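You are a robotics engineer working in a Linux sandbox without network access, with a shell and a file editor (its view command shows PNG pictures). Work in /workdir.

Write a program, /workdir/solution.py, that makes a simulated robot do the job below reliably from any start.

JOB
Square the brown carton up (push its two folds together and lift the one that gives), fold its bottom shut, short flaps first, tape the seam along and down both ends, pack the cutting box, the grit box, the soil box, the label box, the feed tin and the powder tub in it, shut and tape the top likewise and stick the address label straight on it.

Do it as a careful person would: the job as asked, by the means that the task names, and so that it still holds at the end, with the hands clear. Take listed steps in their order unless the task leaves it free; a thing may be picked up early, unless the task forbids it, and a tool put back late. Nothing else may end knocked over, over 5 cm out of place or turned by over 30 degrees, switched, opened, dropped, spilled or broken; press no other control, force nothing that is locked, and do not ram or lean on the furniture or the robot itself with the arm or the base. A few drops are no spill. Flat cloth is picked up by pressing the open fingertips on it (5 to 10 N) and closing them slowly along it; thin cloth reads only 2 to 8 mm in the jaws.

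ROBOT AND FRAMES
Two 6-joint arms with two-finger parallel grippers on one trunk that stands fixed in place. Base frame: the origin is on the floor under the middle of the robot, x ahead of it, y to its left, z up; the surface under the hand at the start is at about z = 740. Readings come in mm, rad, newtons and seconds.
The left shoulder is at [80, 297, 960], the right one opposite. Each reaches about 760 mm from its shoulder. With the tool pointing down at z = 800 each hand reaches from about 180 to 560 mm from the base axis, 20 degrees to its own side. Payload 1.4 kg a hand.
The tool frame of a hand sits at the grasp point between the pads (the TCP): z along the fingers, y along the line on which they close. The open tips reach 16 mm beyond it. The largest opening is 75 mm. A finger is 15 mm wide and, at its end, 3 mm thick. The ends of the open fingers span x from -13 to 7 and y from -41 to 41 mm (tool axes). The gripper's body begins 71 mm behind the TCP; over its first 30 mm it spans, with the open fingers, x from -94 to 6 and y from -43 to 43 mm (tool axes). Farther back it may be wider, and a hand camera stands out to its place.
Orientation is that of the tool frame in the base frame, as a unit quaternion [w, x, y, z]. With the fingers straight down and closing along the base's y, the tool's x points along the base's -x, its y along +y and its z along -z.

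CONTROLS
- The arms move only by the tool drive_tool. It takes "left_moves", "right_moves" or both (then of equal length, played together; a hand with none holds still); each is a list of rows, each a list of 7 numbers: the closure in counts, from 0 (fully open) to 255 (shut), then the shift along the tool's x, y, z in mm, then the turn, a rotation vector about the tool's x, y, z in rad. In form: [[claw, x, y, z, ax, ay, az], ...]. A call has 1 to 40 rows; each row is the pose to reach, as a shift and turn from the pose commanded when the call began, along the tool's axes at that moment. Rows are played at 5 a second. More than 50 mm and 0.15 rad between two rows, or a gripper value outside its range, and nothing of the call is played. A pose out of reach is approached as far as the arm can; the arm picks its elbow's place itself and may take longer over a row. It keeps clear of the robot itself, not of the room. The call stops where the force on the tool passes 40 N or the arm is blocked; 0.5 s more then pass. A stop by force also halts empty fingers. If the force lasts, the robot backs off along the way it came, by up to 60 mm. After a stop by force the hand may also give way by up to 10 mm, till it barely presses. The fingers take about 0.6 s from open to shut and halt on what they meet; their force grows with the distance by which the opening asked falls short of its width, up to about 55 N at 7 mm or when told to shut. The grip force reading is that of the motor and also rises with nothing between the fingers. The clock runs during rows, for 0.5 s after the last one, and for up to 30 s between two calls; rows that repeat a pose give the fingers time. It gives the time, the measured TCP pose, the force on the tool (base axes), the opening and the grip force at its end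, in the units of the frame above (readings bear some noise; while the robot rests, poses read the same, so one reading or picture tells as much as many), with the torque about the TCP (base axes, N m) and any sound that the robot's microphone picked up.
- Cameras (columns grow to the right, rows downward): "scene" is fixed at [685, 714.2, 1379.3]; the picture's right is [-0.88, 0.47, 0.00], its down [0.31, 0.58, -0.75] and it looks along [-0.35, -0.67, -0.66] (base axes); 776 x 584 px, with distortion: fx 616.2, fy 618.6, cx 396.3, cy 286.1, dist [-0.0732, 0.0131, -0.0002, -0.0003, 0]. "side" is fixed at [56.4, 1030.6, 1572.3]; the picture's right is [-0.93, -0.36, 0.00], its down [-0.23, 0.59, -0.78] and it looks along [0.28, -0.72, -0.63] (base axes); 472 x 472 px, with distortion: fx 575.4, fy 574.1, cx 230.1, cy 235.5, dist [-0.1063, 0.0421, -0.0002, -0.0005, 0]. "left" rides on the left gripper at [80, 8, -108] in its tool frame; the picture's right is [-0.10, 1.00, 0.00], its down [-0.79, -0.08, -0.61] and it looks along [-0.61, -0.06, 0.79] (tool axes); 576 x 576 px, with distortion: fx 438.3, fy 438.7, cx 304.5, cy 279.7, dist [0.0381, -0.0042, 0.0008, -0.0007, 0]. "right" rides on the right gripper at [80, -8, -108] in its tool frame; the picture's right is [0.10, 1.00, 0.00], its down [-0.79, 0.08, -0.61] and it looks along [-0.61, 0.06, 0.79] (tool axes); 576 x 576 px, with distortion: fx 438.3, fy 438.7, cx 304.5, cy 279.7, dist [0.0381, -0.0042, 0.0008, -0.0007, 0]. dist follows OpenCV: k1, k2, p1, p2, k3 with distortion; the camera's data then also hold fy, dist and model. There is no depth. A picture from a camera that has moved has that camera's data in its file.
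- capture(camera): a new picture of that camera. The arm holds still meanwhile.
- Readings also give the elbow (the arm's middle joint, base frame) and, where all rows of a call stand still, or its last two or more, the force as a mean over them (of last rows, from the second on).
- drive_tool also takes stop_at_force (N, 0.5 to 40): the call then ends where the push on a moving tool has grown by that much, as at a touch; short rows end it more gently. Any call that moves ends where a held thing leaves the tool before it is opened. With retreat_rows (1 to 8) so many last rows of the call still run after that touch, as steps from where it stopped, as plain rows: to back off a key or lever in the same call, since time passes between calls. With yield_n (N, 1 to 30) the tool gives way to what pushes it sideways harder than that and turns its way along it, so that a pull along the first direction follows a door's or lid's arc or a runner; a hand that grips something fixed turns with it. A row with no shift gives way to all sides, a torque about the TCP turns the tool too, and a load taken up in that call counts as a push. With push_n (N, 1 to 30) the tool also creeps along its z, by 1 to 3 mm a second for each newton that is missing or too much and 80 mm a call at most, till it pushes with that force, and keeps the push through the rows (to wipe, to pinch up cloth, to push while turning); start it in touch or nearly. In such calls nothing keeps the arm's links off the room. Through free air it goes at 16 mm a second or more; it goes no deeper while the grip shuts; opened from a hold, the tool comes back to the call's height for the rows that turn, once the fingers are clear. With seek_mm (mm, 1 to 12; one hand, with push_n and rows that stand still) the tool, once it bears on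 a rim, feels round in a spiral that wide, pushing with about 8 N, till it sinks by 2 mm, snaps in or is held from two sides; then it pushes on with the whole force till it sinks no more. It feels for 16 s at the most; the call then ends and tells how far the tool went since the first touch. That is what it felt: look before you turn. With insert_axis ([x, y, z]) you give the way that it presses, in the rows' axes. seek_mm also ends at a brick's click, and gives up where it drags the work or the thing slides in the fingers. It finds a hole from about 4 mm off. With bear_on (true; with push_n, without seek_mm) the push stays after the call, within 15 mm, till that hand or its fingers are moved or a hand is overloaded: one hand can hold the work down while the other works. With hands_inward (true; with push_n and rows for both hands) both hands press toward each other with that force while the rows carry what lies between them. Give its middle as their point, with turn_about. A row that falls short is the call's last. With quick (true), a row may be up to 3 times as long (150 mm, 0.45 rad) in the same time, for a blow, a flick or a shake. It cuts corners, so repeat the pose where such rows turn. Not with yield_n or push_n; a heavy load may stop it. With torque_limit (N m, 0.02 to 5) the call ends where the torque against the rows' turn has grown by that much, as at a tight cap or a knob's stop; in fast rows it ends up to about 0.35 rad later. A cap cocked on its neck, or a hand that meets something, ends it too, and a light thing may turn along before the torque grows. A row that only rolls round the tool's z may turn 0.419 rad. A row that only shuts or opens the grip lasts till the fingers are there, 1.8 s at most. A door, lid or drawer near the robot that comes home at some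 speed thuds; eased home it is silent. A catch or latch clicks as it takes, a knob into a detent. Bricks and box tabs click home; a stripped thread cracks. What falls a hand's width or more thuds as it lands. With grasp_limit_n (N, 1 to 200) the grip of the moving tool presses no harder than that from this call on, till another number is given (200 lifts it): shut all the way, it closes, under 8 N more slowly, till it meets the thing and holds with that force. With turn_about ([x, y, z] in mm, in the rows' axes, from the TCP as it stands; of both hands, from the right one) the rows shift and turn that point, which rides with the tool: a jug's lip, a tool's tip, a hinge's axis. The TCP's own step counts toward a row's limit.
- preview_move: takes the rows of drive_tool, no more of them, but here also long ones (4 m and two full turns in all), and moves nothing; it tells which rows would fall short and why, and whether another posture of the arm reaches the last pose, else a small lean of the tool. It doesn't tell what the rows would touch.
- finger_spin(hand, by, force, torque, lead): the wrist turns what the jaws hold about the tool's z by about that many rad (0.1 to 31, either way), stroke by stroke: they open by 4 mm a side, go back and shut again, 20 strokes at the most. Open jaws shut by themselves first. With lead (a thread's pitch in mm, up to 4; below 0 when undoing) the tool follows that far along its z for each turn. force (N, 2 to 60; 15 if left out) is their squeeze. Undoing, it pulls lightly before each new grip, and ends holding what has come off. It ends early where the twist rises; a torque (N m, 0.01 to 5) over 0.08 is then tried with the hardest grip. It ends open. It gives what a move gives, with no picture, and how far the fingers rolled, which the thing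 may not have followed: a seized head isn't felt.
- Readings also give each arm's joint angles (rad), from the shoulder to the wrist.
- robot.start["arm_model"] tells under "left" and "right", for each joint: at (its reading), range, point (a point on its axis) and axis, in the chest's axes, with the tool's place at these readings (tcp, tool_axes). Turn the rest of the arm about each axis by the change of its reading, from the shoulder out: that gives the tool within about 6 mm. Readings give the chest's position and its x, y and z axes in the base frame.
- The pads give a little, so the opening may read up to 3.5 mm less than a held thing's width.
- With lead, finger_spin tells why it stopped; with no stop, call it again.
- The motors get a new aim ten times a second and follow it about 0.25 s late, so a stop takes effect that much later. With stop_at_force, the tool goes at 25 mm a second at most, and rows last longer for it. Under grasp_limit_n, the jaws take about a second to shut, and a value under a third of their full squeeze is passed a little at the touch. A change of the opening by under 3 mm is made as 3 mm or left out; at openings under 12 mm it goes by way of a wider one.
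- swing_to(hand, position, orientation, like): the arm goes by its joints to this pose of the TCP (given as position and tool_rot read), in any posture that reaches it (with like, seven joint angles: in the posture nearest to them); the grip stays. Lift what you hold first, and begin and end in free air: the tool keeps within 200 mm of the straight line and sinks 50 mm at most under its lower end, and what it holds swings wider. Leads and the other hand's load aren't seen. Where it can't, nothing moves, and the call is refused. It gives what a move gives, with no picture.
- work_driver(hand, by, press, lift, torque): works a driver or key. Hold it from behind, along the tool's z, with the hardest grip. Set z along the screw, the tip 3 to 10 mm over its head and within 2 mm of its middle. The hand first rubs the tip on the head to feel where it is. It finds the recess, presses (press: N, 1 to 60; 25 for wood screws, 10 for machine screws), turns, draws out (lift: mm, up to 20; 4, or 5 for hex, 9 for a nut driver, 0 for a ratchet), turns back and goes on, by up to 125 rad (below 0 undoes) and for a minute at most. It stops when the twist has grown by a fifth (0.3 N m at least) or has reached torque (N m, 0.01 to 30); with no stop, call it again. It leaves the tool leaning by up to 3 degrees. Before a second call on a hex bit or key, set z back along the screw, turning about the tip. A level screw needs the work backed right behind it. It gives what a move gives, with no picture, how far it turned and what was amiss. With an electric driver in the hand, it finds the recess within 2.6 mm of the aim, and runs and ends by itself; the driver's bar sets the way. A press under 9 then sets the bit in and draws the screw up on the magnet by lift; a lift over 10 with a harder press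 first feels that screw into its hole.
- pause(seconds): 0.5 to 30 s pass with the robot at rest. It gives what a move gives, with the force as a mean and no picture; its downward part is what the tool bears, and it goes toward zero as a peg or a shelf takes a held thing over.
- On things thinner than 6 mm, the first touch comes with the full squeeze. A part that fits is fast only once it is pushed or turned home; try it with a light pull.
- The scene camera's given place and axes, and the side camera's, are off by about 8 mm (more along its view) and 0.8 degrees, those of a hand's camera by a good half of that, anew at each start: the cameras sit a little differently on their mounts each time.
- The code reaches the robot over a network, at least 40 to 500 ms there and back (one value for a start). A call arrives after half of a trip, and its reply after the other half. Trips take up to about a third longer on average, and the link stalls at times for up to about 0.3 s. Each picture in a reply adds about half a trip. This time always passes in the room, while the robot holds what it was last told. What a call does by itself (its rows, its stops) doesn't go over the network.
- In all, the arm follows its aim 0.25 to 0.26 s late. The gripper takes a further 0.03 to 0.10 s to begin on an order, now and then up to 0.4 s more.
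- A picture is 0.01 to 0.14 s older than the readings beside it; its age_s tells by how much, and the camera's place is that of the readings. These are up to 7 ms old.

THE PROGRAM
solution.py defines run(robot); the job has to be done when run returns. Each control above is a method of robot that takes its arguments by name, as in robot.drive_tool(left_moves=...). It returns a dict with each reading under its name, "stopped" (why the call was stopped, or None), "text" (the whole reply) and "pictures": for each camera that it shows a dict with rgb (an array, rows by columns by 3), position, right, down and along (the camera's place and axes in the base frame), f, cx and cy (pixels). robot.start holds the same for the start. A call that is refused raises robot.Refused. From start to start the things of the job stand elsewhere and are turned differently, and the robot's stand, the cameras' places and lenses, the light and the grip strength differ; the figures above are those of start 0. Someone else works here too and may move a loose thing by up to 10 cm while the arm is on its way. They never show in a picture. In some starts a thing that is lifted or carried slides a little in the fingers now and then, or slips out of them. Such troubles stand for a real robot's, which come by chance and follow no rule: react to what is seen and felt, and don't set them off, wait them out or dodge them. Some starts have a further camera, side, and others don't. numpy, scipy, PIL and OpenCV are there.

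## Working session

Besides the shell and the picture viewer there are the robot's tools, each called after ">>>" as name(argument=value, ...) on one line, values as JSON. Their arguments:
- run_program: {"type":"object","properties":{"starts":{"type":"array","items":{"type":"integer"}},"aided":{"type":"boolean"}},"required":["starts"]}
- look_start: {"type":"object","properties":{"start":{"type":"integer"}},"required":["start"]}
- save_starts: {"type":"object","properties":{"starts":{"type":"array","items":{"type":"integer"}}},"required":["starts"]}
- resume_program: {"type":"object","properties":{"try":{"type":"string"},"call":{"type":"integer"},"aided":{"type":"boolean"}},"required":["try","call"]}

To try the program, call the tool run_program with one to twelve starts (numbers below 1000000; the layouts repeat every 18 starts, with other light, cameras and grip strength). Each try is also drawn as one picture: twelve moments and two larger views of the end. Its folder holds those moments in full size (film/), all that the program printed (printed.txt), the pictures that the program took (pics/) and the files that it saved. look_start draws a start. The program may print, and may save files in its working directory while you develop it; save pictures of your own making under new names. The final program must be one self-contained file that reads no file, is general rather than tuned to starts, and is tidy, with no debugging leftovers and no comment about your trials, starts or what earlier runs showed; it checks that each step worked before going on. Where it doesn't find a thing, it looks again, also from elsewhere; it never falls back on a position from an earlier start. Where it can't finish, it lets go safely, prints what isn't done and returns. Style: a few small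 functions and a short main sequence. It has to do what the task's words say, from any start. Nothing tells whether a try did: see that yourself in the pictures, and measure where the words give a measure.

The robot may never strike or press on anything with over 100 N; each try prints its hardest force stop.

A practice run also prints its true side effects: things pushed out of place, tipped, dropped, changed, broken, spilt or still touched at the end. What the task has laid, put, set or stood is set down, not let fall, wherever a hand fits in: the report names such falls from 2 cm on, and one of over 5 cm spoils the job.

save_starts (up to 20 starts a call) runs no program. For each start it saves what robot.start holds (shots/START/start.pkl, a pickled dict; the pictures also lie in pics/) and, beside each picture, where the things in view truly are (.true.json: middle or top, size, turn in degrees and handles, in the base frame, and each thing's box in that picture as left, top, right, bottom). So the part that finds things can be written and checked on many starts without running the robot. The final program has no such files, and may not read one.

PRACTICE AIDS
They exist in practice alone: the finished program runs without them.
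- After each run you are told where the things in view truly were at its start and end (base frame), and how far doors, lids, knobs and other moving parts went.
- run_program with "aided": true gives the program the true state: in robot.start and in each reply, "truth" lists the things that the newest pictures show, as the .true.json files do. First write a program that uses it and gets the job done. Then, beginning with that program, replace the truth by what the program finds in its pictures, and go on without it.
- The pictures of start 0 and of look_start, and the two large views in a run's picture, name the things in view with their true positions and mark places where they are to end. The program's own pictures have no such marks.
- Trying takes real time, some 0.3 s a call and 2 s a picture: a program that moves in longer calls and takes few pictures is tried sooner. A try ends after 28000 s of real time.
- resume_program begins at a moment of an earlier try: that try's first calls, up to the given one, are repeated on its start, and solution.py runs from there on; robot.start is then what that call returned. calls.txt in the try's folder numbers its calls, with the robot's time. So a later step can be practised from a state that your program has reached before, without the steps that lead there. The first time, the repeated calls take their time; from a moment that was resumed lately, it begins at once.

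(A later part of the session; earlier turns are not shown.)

View /workdir/pics/a.png

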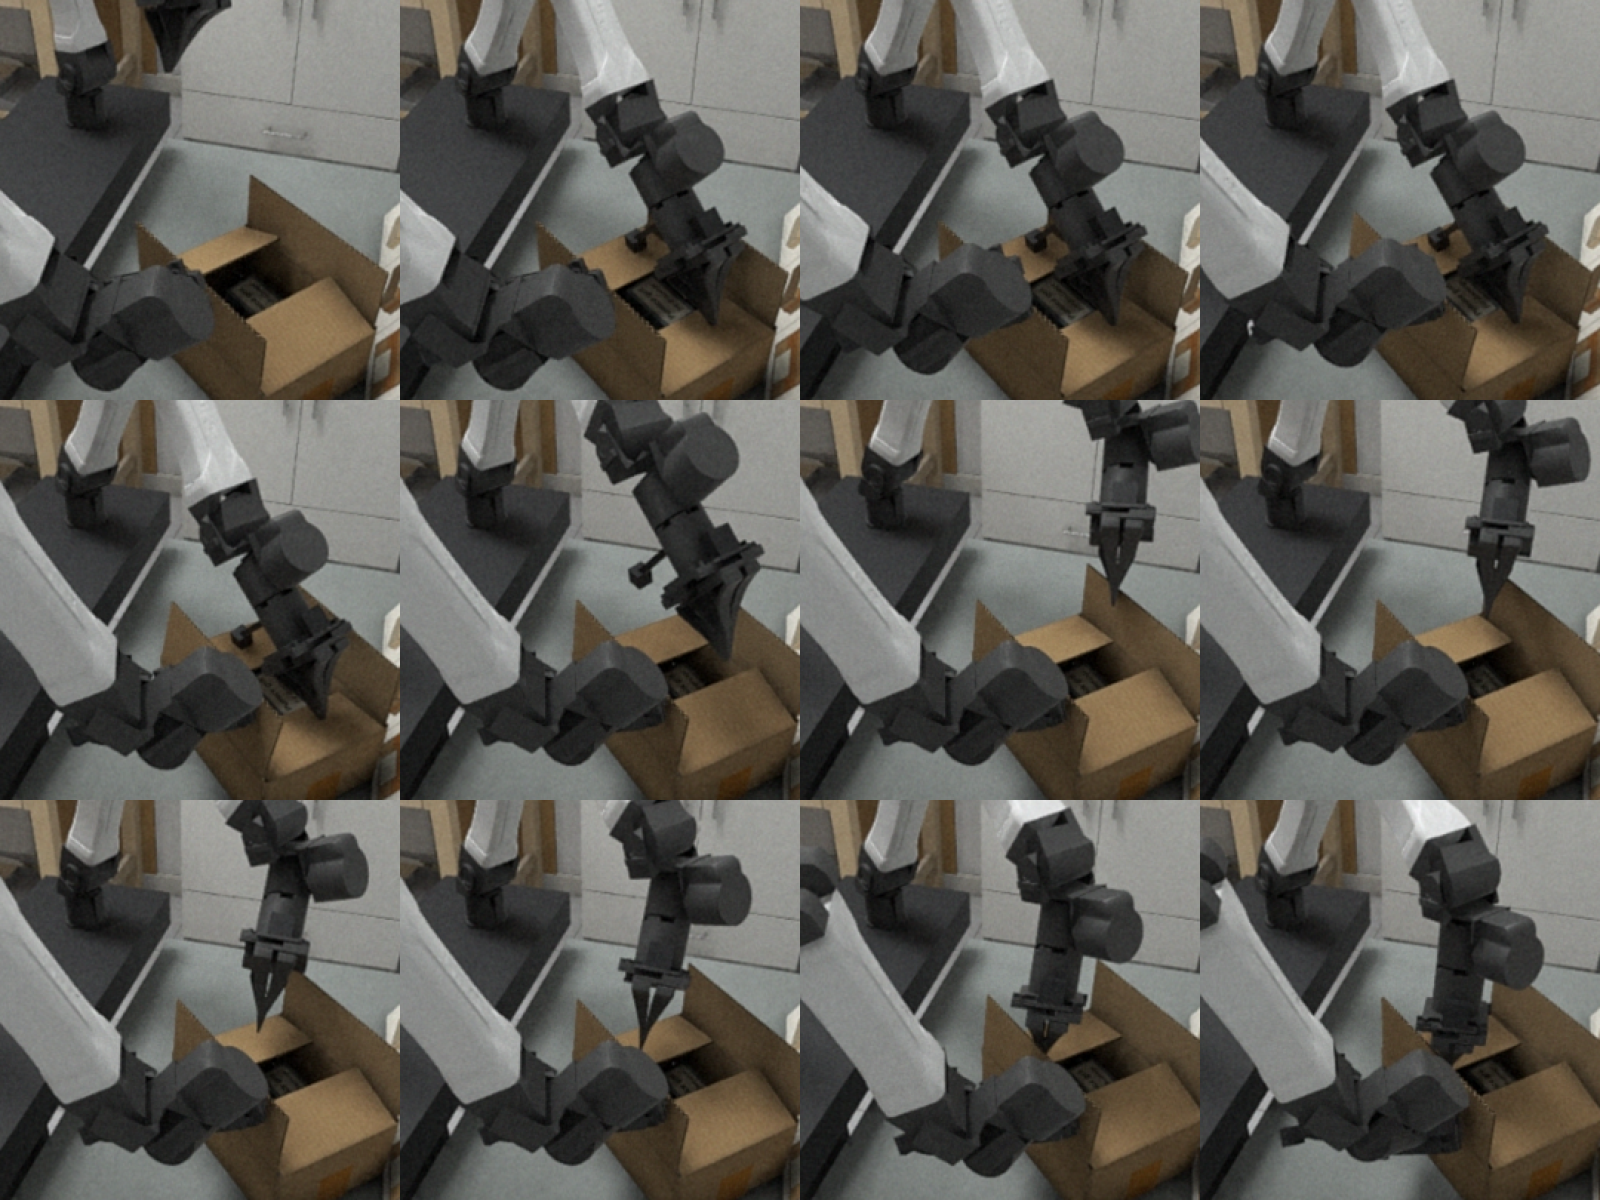

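```bash
cd /workdir; wc -l src/*.py; cp -r src /tmp/src_ctx15; cat src/h_shut.py
```

```text
   224 src/a_geo.py
   292 src/b_arm.py
    38 src/c_model.py
   210 src/d_calib.py
   257 src/e_see.py
   239 src/f_square.py
   151 src/g_turn.py
   121 src/h_shut.py
   213 src/i_tape.py
   220 src/j_pack.py
   129 src/k_label.py
    46 src/l_job.py
  2140 total


# ---------------------------------------------------------------- folding an end shut

HOLDING = -17 * Z
SHANK = A([(x, side * np.interp(d, (0, 16, 36, 51), (3, 6, 9, 15)), 16 - d) for d in range(0, 52, 4) for side in (-1, 1)
           for x in (6, np.interp(d, (0, 16, 36, 51), (-8, -17, -30, -48)))]) - TIP


def flap_stages(arm, carton, ks, k, plan, room, turns=ORIENTATIONS):
    """Stages for a fingertip on flap k while the flaps ks follow a plan of (bend, distance from the crease, force, offset)."""
    stages = []
    for bend, radius, force, offset in plan:
        now = carton.folded({j: bend + carton.flaps[j] * np.interp(bend, (45, 90), (1, 0)) * (carton.flaps[j] < 30) for j in ks})
        F = now.flap(k)
        place = apply(F, (CARD / 2, offset * np.sign(F[1, 1]), radius))
        out, _, up = np.moveaxis(ori(F).T @ turns @ SHANK.T, 1, 0)
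        sunk = np.where(up < FLAP - radius + 4, -out, 0).max(1)
        frames = links(arm.hand, joints(arm.hand, placed(place, turns, TIP))[0])
        creep = 1000 * (torques(frames, place, F[:3, 0]) * torques(frames, place, F[:3, 2])) @ (1 / STIFFNESS + GIVE)
        liking = (np.maximum(0, sunk - 5) / 2) ** 2 + (angle(turns[:, :, 2], -F[:3, 0] - .5 * Z) / 60) ** 2 + (creep / 1.2) ** 2
        stages.append((place, -(force + .01) * F[:3, 0], room + now.panels(), liking))
    return stages


def close_in(rig, paths, stages):
    """Brings shut fingertips to the start of their paths, last from outside and above."""
    for arm, path in paths.items():
        arm.width, arm.point = 0, TIP
        rig.travel(arm, moved(path[0], 15 * Z - 18 * unit(stages[arm][1][1])), stages[arm][0][2])
    rig.move({arm: path[0] for arm, path in paths.items()}, speed=60)
    rig.settle(*paths, within=2.5, tries=2)


def press_along(rig, paths, stages, steps):
    """Takes the fingertips through these of their stages, pressing harder where one falls behind."""
    extra = dict.fromkeys(paths, 0)
    for i in steps:
        forces = {arm: stages[arm][i][1] + extra[arm] * unit(stages[arm][i][1]) for arm in paths}
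        rig.move(at_stage(paths, i), forces, speed=60)
        for arm in paths:
            lag = -arm.ahead @ unit(forces[arm]) - 5
            extra[arm] = np.clip(extra[arm] + .2 * lag, 0, 9)


def seam_of(carton):
    """The level direction of the seam, toward the left."""
    return unit(carton.T[:3, 0] * (1, 1, 0)) * np.sign(carton.T[1, 0])


def upper_flaps(carton):
    """The numbers of the upper end's flaps: the short ones left and right, the long ones near and far."""
    end = 0 if carton.T[2, 2] > 0 else 4
    return ([end + k for k in ((0, 2) if carton.T[1, 0] > 0 else (2, 0))],
            [end + k for k in ((3, 1) if carton.T[0, 1] > 0 else (1, 3))])


def fold_short_flaps(rig, carton, room, bend):
    """Both hands press the short flaps in past flat and hold them there until the creases have set."""
    ks = upper_flaps(carton)[0]
    plan = [(*p, 0) for p in ((-16, 64, 0), (0, 64, 2), (20, 64, 4), (45, 64, 4.5), (70, 64, 5), (95, 62, 5), ((95 + bend) / 2, 58, 4), (bend, 54, 3.5))]
    stages = {arm: flap_stages(arm, carton, ks, k, plan, room) for arm, k in zip(rig.arms, ks)}
    paths = {}
    for arm in rig.arms * 2:
        paths[arm] = fingertip_path(rig, arm, stages[arm], partner=paths.get(rig.other(arm)))
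    close_in(rig, paths, stages)
    press_along(rig, paths, stages, range(1, len(plan)))
    rig.wait(5)
    rig.move(at_stage(paths, [6, 5, 4]), dict.fromkeys(paths, 0 * Z), speed=80)
    rig.move({arm: moved(arm.aim, 70 * Z) for arm in rig.arms})
    return carton.folded({k: bend - 50 for k in ks})


def bridge(carton):
    """The left hand laid along the far side of the seam, so that it holds both short flaps down."""
    seam = seam_of(carton)
    tip = pos(carton.T) - 74 * seam + 34 * np.cross(seam, Z) + (HEIGHT / 2 - 14) * Z
    return placed(tip, axes(-sin(51) * seam - cos(51) * Z, -Z), (6, 0, 16))


def long_flap_paths(rig, carton, room, bridged):
    """Stages and paths of the right hand on the near flap and of the left, with its jaws level and across the seam, on the far one."""
    (left, right), ks = rig.arms, upper_flaps(carton)[1]
    plan = [(*p, 30) for p in ((-16, 72, 0), (0, 72, 2), (20, 72, 5), (45, 71, 6), (68, 68, 6), (90, 64, 7))]
    turns = level_jaws(times(turn(Z, A([45, 60, 75, 90, 105, 120, 135])), seam_of(carton)), np.arange(-50, 51, 10))
    stages = {left: flap_stages(left, carton, ks, ks[1], plan, room, turns), right: flap_stages(right, carton, ks, ks[0], plan, room)}
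    paths = {left: fingertip_path(rig, left, stages[left], 3, None, turns)}
    beside = [bridge(carton)] * 4 + list(paths[left][4:]) if bridged else paths[left]
    paths[right] = fingertip_path(rig, right, stages[right], partner=beside)
    paths[left] = fingertip_path(rig, left, stages[left], 3, paths[right], turns)
    return stages, paths


def fold_long_flaps(rig, carton, room, bridged, hold_at):
    """Both hands fold the long flaps; then the left spreads its fingers over the seam, so far along it, and holds them alone."""
    left, right = rig.arms
    left.width = right.width = 0
    stages, paths = long_flap_paths(rig, carton, room, bridged)
    if bridged:
        over = bridge(carton)
        close_in(rig, {right: paths[right]}, stages)
        rig.travel(left, moved(over, 70 * Z), room + carton.panels())
        rig.settle(left, within=2, tries=2)
        rig.move({left: over}, {left: -3 * Z}, speed=50)
        press_along(rig, {right: paths[right]}, stages, (1, 2, 3))
        rig.move({left: moved(over, 110 * Z)}, {left: 0 * Z})
        close_in(rig, {left: paths[left]}, stages)
        press_along(rig, {left: paths[left]}, stages, (1, 2, 3))
    else:
        close_in(rig, paths, stages)
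        press_along(rig, paths, stages, (1, 2, 3))
    press_along(rig, paths, stages, (4, 5))
    seam = seam_of(carton)
    far = np.cross(seam, Z)
    rig.move({left: left.aim, right: [right.aim] + [moved(right.aim, -80 * seam)] * 2},
             {left: -10 * Z, right: [-5 * Z, -5 * Z - 3 * seam, -10 * Z]}, speed=60)
    width = 48 / abs(left.aim[:3, 1] @ far)
    over = placed(pos(carton.T) + TOP * Z + hold_at * seam, ori(left.aim), leading_edge(ori(left.aim), -Z) * (1, 0, 1))
    rig.move({left: [left.aim, over, over]}, {left: [-4 * Z, -4 * Z + 3 * unit(pos(over) - pos(left.aim)), HOLDING]}, speed=40, widths={left: [0, width, width]})
    rig.move({right: [right.aim, moved(right.aim, 30 * Z - 40 * right.aim[:3, 2])]}, {right: 0 * Z})
    return carton.folded({k: 90 for pair in upper_flaps(carton) for k in pair})
```

```bash
cd /workdir; cat src/b_arm.py; cat src/c_model.py; cat src/l_job.py
```

```text
# ---------------------------------------------------------------- moving the arms

class Arm:
    """One arm: where it truly is, where it is meant to be, and the command that puts it there."""

    def __init__(self, hand, error):
        self.hand, self.side = hand, SIDE[hand]
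        self.error = error              # joint zeros, place of the foot, seat of the camera
        self.width, self.force = 75., np.zeros(3)
        self.point = TIP                # where the force acts, in the tool's frame
        self.load, self.least = [], 0   # balls round what is held, and the least opening that holds it
        self.hold = None                # the hand's pose in the frame of what it holds
        self.sighted = None             # the frame of what it holds, in the tool's frame, as its camera saw it
        self.weight, self.centre = 0., TIP
        self.sense, self.trim = np.zeros(6), np.zeros(6)

    def take(self, reply):
        w, x, y, z = reply[self.hand + '_tool_rot']
        self.read = pose(reply[self.hand + '_position'], Rotation.from_quat([x, y, z, w]).as_matrix())
        self.opening, self.felt = reply[self.hand + '_width'], A(reply[self.hand + '_ft_force'])

    @property
    def bent(self):
        q = joints(self.hand, self.read)[0]
        frames = links(self.hand, q)
        return q + sag(frames) - GIVE * self.torque(frames, self.force, self.point)

    def torque(self, frames, force, point):
        return torques(frames, apply(frames[-1], point), force) + torques(frames, apply(frames[-1], self.centre), self.weight * Z)

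    @property
    def T(self):
        return moved(links(self.hand, self.bent + self.error[:6])[-1], self.error[6:9])

    def angles(self, T, force=np.zeros(3), point=None):
        """The readings that belong to a true pose, the lead that makes a force there, and the margin to the limits."""
        T = moved(T, -self.error[6:9])
        q, margin = joints(self.hand, T)
        frames = links(self.hand, q)
        torque = self.torque(frames, force, self.point if point is None else point)
        q = q - self.error[:6] - sag(frames) + GIVE * torque
        lead = torque / STIFFNESS
        return q, lead, np.minimum(np.minimum(q + lead - LOW, HIGH - q - lead).min(-1), np.maximum(margin, 0) * 3 + margin)

    @property
    def ahead(self):
        """How far the point on which the force acts lies from its aim."""
        return apply(self.T, self.point) - apply(self.aim, self.point)

    def balls(self, width=None):
        return np.vstack([hull(self.hand, self.width if width is None else width)] + [(6, *b) for b in self.load])

    def forget(self):
        """After a stop the robot takes the measured pose for its command."""
        self.raw, self.aim = self.read, self.T
        self.force, self.sense, self.trim = np.zeros(3), np.zeros(6), np.zeros(6)

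    def commands(self, path, forces):
        """Joint commands along a path that make up for the joints' errors, friction and softness."""
        q, lead, _ = self.angles(path, forces)
        last, rows = self.angles(self.aim, self.force)[0], []
        for now, push in zip(q, lead):
            step, last = now - last, now
            self.trim = self.trim * np.exp(-np.abs(step) / np.where(step * self.trim < 0, .003, .1))
            self.sense = np.clip(self.sense + step / .003, -1, 1)
            rows.append(now + push + FRICTION * self.sense + self.trim)
        return np.clip(rows, LOW + .01, HIGH - .01)


class Rig:
    """The robot, moved by true poses and by the forces that the hands are to exert."""

    def __init__(self, robot):
        self.robot, self.error, self.heard = robot, np.zeros(42), set()
        self.errors = {name: self.error[slot] for name, slot in SLOTS.items()}
        self.fixed = [name for name in robot.start['pictures'] if name not in HANDS]
        self.arms = [Arm(hand, self.errors[hand]) for hand in HANDS]
        self.left, self.right = self.arms
        self.take(robot.start)
        for arm in self.arms:
            self.zero(arm)

    def take(self, reply):
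        self.clock = reply.get('clock', getattr(self, 'clock', 0))
        for arm in self.arms:
            if arm.hand + '_position' in reply:
                arm.take(reply)

    def call(self, name, **arguments):
        reply = getattr(self.robot, name)(**arguments)
        self.take(reply)
        self.heard.update(*(re.findall(r'\w+', line) for line in re.findall('heard: (.*)', reply['text'])))
        return reply

    def other(self, arm):
        return self.right if arm is self.left else self.left

    def shoot(self, name):
        return Shot(self, name, self.call('capture', camera=name)['pictures'][name])

    def wait(self, seconds):
        self.call('pause', seconds=float(np.clip(seconds, .5, 30)))

    def zero(self, arm):
        """Makes the robot's command known by setting it to the pose that is read."""
        T = arm.read
        x, y, z, w = Rotation.from_matrix(ori(T)).as_quat()
        try:
            self.call('swing_to', hand=arm.hand, position=pos(T).tolist(), orientation=[w, x, y, z])
            arm.unsure = False
        except self.robot.Refused:
            arm.unsure = True
        arm.forget()
        arm.raw = T

    def send(self, commands, widths=None, **options):
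        """Plays joint commands {arm: rows}, with more rows where the steps are long. Tells why it stopped, if it did."""
        poses = {arm: np.concatenate([[arm.raw], links(arm.hand, q)[-1]]) for arm, q in commands.items()}
        steps = np.max([np.maximum(norm(np.diff(pos(T), axis=0)) / 46, apart(ori(T[1:]), ori(T[:-1])) / 8)
                        for T in poses.values()], axis=0)
        index, part = A([(i, (k + 1) / n) for i, n in enumerate(np.floor(steps).astype(int) + 1) for k in range(n)]).T
        for first in range(0, len(index), 40):
            i, moves, ends = index[first:first + 40].astype(int), {}, {}
            for arm, T in poses.items():
                rows = between(T[i], T[i + 1], part[first:first + 40])
                ends[arm], rows = rows[-1], inv(arm.raw) @ rows
                width = widths[arm][i] if widths else np.full(len(i), arm.width)
                moves[arm.hand + '_moves'] = np.c_[np.clip(255 * (1 - width / 75), 0, 255), pos(rows), rotvec(ori(rows))].tolist()
            reply = self.call('drive_tool', **moves, **options)
            for arm in poses:
                arm.raw = ends[arm]
                if arm.load and (arm.opening < arm.least or 'left the tool' in reply['text']):
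                    self.after_stop({**reply, 'text': ''}, commands, widths, i) if reply['stopped'] else self.zero(arm)
                    arm.load, arm.weight = [], 0
                    raise Slipped(f'something slipped out of the {arm.hand} hand')
            if reply['stopped']:
                return self.after_stop(reply, commands, widths, i)
            if 'out of reach' in reply['text']:
                for arm in poses:
                    self.zero(arm)
                return 'out of reach'

    def after_stop(self, reply, commands, widths, index):
        """A stop slackens both arms: renews the push of one that stood still, and goes on if nothing was amiss."""
        for arm in self.arms:
            arm.raw, arm.unsure = arm.read, True
        row = re.search(r'stopped in row (\d+)', reply['text'])
        rest = slice(index[int(row[1]) - 1 if row else -1], None)
        still = {arm: arm.commands(A([arm.aim] * 2), arm.force) for arm in self.arms if arm not in commands and arm.force.any()}
        harmless = 'left the tool' in reply['text']
        if still:
            self.send(still)
        if harmless:
            return self.send({arm: q[rest] for arm, q in commands.items()}, widths and {arm: w[rest] for arm, w in widths.items()})
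        for arm in commands:
            self.zero(arm)
        return reply['stopped']

    def move(self, paths, forces=None, speed=150, rest=0, widths=None, **options):
        """Moves arms together along {arm: poses}; the {arm: forces} that they exert and their widths change from pose to pose."""
        keys, states = {}, {}
        for arm, path in zip(paths, np.broadcast_arrays(*[np.reshape(path, (-1, 4, 4)) for path in paths.values()])):
            keys[arm] = np.concatenate([[arm.aim], path])
            states[arm] = np.tile(np.r_[arm.force, arm.width], (len(keys[arm]), 1))
            states[arm][1:, :3], states[arm][1:, 3] = (forces or {}).get(arm, arm.force), (widths or {}).get(arm, arm.width)
        spans = np.max([np.max([norm(np.diff(apply(T, arm.point), axis=0)) / speed,
                                apart(ori(T[1:]), ori(T[:-1])) / min(38, 12 + speed / 5),
                                norm(np.diff(states[arm], axis=0) / (12, 12, 12, 25))], axis=0) for arm, T in keys.items()], axis=0)
        clock = np.r_[0, np.cumsum(spans + 1e-6)]
        count = int(np.ceil(clock[-1] * 5))
        u = np.interp(np.arange(1, count + rest + 1) / count * clock[-1], clock, np.arange(len(clock)))
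        i = np.minimum(u.astype(int), len(spans) - 1)
        commands, openings = {}, {}
        for arm, T in keys.items():
            state = states[arm][i] + (u - i)[:, None] * (states[arm][i + 1] - states[arm][i])
            commands[arm], openings[arm] = arm.commands(between(T[i], T[i + 1], u - i, arm.point), state[:, :3]), state[:, 3]
            arm.aim, arm.force, arm.width = T[-1], state[-1, :3], state[-1, 3]
        return self.send(commands, openings, **options)

    def grip(self, arm, width, **options):
        arm.width = width
        return self.move({arm: arm.aim}, rest=3, **options)

    def settle(self, *arms, within=1., tries=4):
        """Corrects what is left of the position error of hands that touch nothing."""
        for _ in range(tries):
            commands = {}
            for arm in arms:
                if max(norm(arm.ahead), 2 * apart(ori(arm.T), ori(arm.aim))) > within:
                    now = joints(arm.hand, arm.read)[0]
                    want, lead, _ = arm.angles(arm.aim, arm.force)
                    short, lag = want - now, joints(arm.hand, arm.raw)[0] - now - lead
                    way = np.sign(short)
                    lag = np.where(np.abs(short) > .0008, way * np.maximum(way * lag, .75 * FRICTION), lag - short)
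                    arm.sense = np.clip(lag / FRICTION, -1, 1)
                    arm.trim = np.clip(lag - FRICTION * arm.sense, -.04, .04)
                    commands[arm] = arm.commands(A([arm.aim] * 2), arm.force)
            if not commands or self.send(commands):
                return

    def room(self, arm, q, balls, boxes, partner=None):
        """The free distance round each ball of an arm: to the boxes, and to the other arm at a pose (False: leave it out)."""
        centres = ball_centres(arm.hand, q, balls)
        room = clearance(centres, BODY + boxes)
        local = apply(inv(links(arm.hand, q)[1])[..., None, :, :], centres)
        own = norm(local - np.clip(local[..., 2:], 0, 264) * Z) - 45
        room = np.where(balls[:, 0] > 3, np.minimum(room, own), room)
        if partner is not False:
            other = self.other(arm)
            theirs = other.balls()
            theirs = theirs[theirs[:, 4] > 4]
            points = ball_centres(other.hand, joints(other.hand, other.aim if partner is None else partner)[0], theirs)
            bulk = theirs[:, 4] + 8 + 10 * (theirs[:, 0] < 4)
            gaps = [(spatial.distance.cdist(part, points) - bulk).min(-1) for part in np.array_split(centres.reshape(-1, 3), room.size // 4000 + 1)]
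            room = np.minimum(room, np.concatenate(gaps).reshape(room.shape) - 10 * (balls[:, 0] < 4))
        return room - balls[:, 4]

    def strain(self, arm, poses, boxes, force=np.zeros(3), width=None, partner=None, point=None):
        """A cost for each pose: near 0 with room to spare, over 20 at a joint's limit or in a collision."""
        point = arm.point if point is None else point
        q, _, margin = arm.angles(poses, force, point)
        cost = (np.maximum(0, .22 - margin) / .09) ** 2 + 50 * (margin < .02)
        balls = arm.balls(width)
        reach = np.where(balls[:, 0] < 6, 200, np.hypot(balls[:, 1] - point[0], balls[:, 3] - point[2]))
        balls, need, fit = balls[reach > 22], np.minimum(20, reach[reach > 22] / 5), margin > 0
        if fit.any():
            room = (self.room(arm, q[fit] + arm.error[:6], balls, boxes, partner) / need).min(-1)
            cost[fit] += 8 * np.maximum(0, 1 - room) ** 2 + 12 * (room < 0)
        return cost

    def travel(self, arm, goal, boxes, speed=200, rest=0):
        """Takes an arm round the boxes and the other arm to a pose."""
        if arm.unsure:
            self.zero(arm)
        ends = A([arm.aim, goal])
        lifts = [moved(ends, lift * Z - back * ends[:, :3, 2]) for lift, back in ((0, 60), (70, 0), (140, 0), (130, 80), (240, 0))]
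        spots = [pose((x, y * arm.side, z), turn(Y, -50) @ DOWN) for x in (330, 450) for y in (150, 380) for z in (1000, 1150)]
        nodes, margin = joints(arm.hand, np.concatenate([ends, *lifts, spots]))
        nodes = np.vstack([np.clip(nodes[:2], LOW, HIGH), nodes[2:][margin[2:] > .05]])
        balls = arm.balls()
        need = np.minimum(22, self.room(arm, nodes[:2], balls, boxes) - 1)
        origin = ball_centres(arm.hand, nodes[:2], balls)

        def leg(i, j):
            size = np.abs(nodes[i] - nodes[j]).max()
            return np.linspace(nodes[i], nodes[j], int(size / .04) + 2)

        def cost(i, j):
            q = leg(i, j)
            gone = norm(ball_centres(arm.hand, q, balls)[:, None] - origin)
            lack = np.minimum(22, (need + gone / 6).min(1)) - self.room(arm, q, balls, boxes)
            return ((np.maximum(0, lack.max(-1)) / 7) ** 3).sum()

        queue, done = [(0, True, (0,))], set()
        while True:
            total, checked, route = heapq.heappop(queue)
            if route[-1] in done:
                continue
            if not checked:
                heapq.heappush(queue, (total + cost(*route[-2:]), True, route))
            elif route[-1] == 1:
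                break
            else:
                done.add(route[-1])
                for j in set(range(len(nodes))) - done:
                    heapq.heappush(queue, (total + .1 + norm((nodes[j] - nodes[route[-1]]) * [1, 1, 1, .6, .6, .3]), False, route + (j,)))
        path = links(arm.hand, np.vstack([leg(i, j)[1:] for i, j in zip(route, route[1:])]))[-1]
        path[-1] = goal
        stopped = self.move({arm: path}, speed=speed, rest=rest)
        if not stopped and (arm.unsure or norm(arm.ahead) > 14 or apart(ori(arm.T), ori(goal)) > 4):
            note('astray', arm.hand, arm.ahead, apart(ori(arm.T), ori(goal)))  # DEV
            self.zero(arm)
            stopped = self.move({arm: goal})
        return stopped


def smoothest(orientations, costs, stiffness=1.):
    """Picks one orientation for each stage so that their costs and the turns between them are least."""
    keep = [np.argsort(c)[:500] for c in costs]
    options = [np.broadcast_to(orientations, (len(costs),) + orientations.shape[-3:][-3:])[i][k] for i, k in enumerate(keep)]
    total, back = costs[0][keep[0]], []
    for before, now, c, k in zip(options, options[1:], costs[1:], keep[1:]):
        turns = 3 - now.reshape(-1, 9) @ before.reshape(-1, 9).T
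        ways = total + 15 * stiffness * turns
        back.append(ways.argmin(1))
        total = ways.min(1) + c[k]
    picks = [total.argmin()]
    for b in back[::-1]:
        picks.insert(0, b[picks[0]])
    return A([o[i] for o, i in zip(options, picks)]), max(c[k[i]] for c, k, i in zip(costs, keep, picks))


# ---------------------------------------------------------------- the carton's build

LENGTH, WIDTH, HEIGHT, FLAP, CARD = 240., 170., 101., 86., 3.5
TOP = HEIGHT / 2 + CARD / 2


class Carton:
    """x runs along the long walls, z along the tube. The flaps are counted +x, +y, -x, -y, first at the +z end."""

    def __init__(self, T, corner=90., flaps=(0,) * 8):
        self.T, self.corner, self.flaps = T, corner, A(flaps, float)

    def but(self, **changes):
        return Carton(**{**vars(self), **changes})

    def folded(self, angles):
        flaps = self.flaps.copy()
        flaps[list(angles)] = list(angles.values())
        return self.but(flaps=flaps)

    def wall(self, k):
        """A wall's frame: at its middle, x outward, z along the tube."""
        across = times(turn(Z, self.corner), X)
        middle, out = (WIDTH / 2 * across, Y) if k % 2 else (LENGTH / 2 * X, np.cross(across, Z))
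        sign = 1 if k % 4 < 2 else -1
        return self.T @ pose(sign * (middle + CARD / 2 * out), axes(Z, sign * out))

    def flap(self, k):
        """A flap's frame: at the middle of its crease, x outward, z toward its free edge."""
        end = pose(R=turn(X, 180. * (k > 3))) @ pose((0, 0, HEIGHT / 2 - (0 if k % 2 else 4)))
        return self.wall(k) @ end @ pose(R=turn(Y, -(self.flaps[..., k])))

    def panels(self):
        spans = (WIDTH, LENGTH) * 4
        walls = [box(self.wall(k), (CARD, spans[k], HEIGHT - (0 if k % 2 else 8))) for k in range(4)]
        return walls + [box(self.flap(k) @ pose(FLAP / 2 * Z), (CARD, spans[k] - 6, FLAP)) for k in range(8)]



# ---------------------------------------------------------------- the job

STEPS = (make_room, square_up, stand_on_end, fold_in, seal, turn_over, pack, fold_in, seal, put_gun_back, label_carton)


def clear_hands(rig, scene):
    """Takes both hands off the work, lays the gun down if it is held, and parks the arms."""
    for arm in rig.arms:
        if arm.force.any():
            rig.move({arm: [arm.aim, moved(arm.aim, 30 * Z - 30 * arm.aim[:3, 2])]}, {arm: 0 * Z}, speed=80)
    if rig.right.weight == GUN_WEIGHT:
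        leave_gun(rig, scene, scene.things[GUN].T)
    for arm in rig.arms:
        park(rig, arm, scene.boxes())


def persist(rig, scene, step):
    """Does a step; if it fails, clears the hands and begins it again."""
    for attempt in range(3):
        try:
            if attempt:
                clear_hands(rig, scene)
            return step(rig, scene)
        except (Failed, rig.robot.Refused) as trouble:
            print('Trouble:', trouble)
    raise Failed(f'"{title(step)}" failed three times')


def title(step):
    return step.__name__.replace('_', ' ')


def run(robot):
    rig, scene, todo = Rig(robot), None, list(STEPS)
    try:
        scene = find_things(rig)
        while todo:
            persist(rig, scene, todo[0])
            todo.pop(0)
    except (Failed, robot.Refused) as trouble:
        print(f'Given up because {trouble}. Not done:', ', '.join(map(title, todo)))
    if scene:
        with contextlib.suppress(Failed):
            persist(rig, scene, clear_hands)
```

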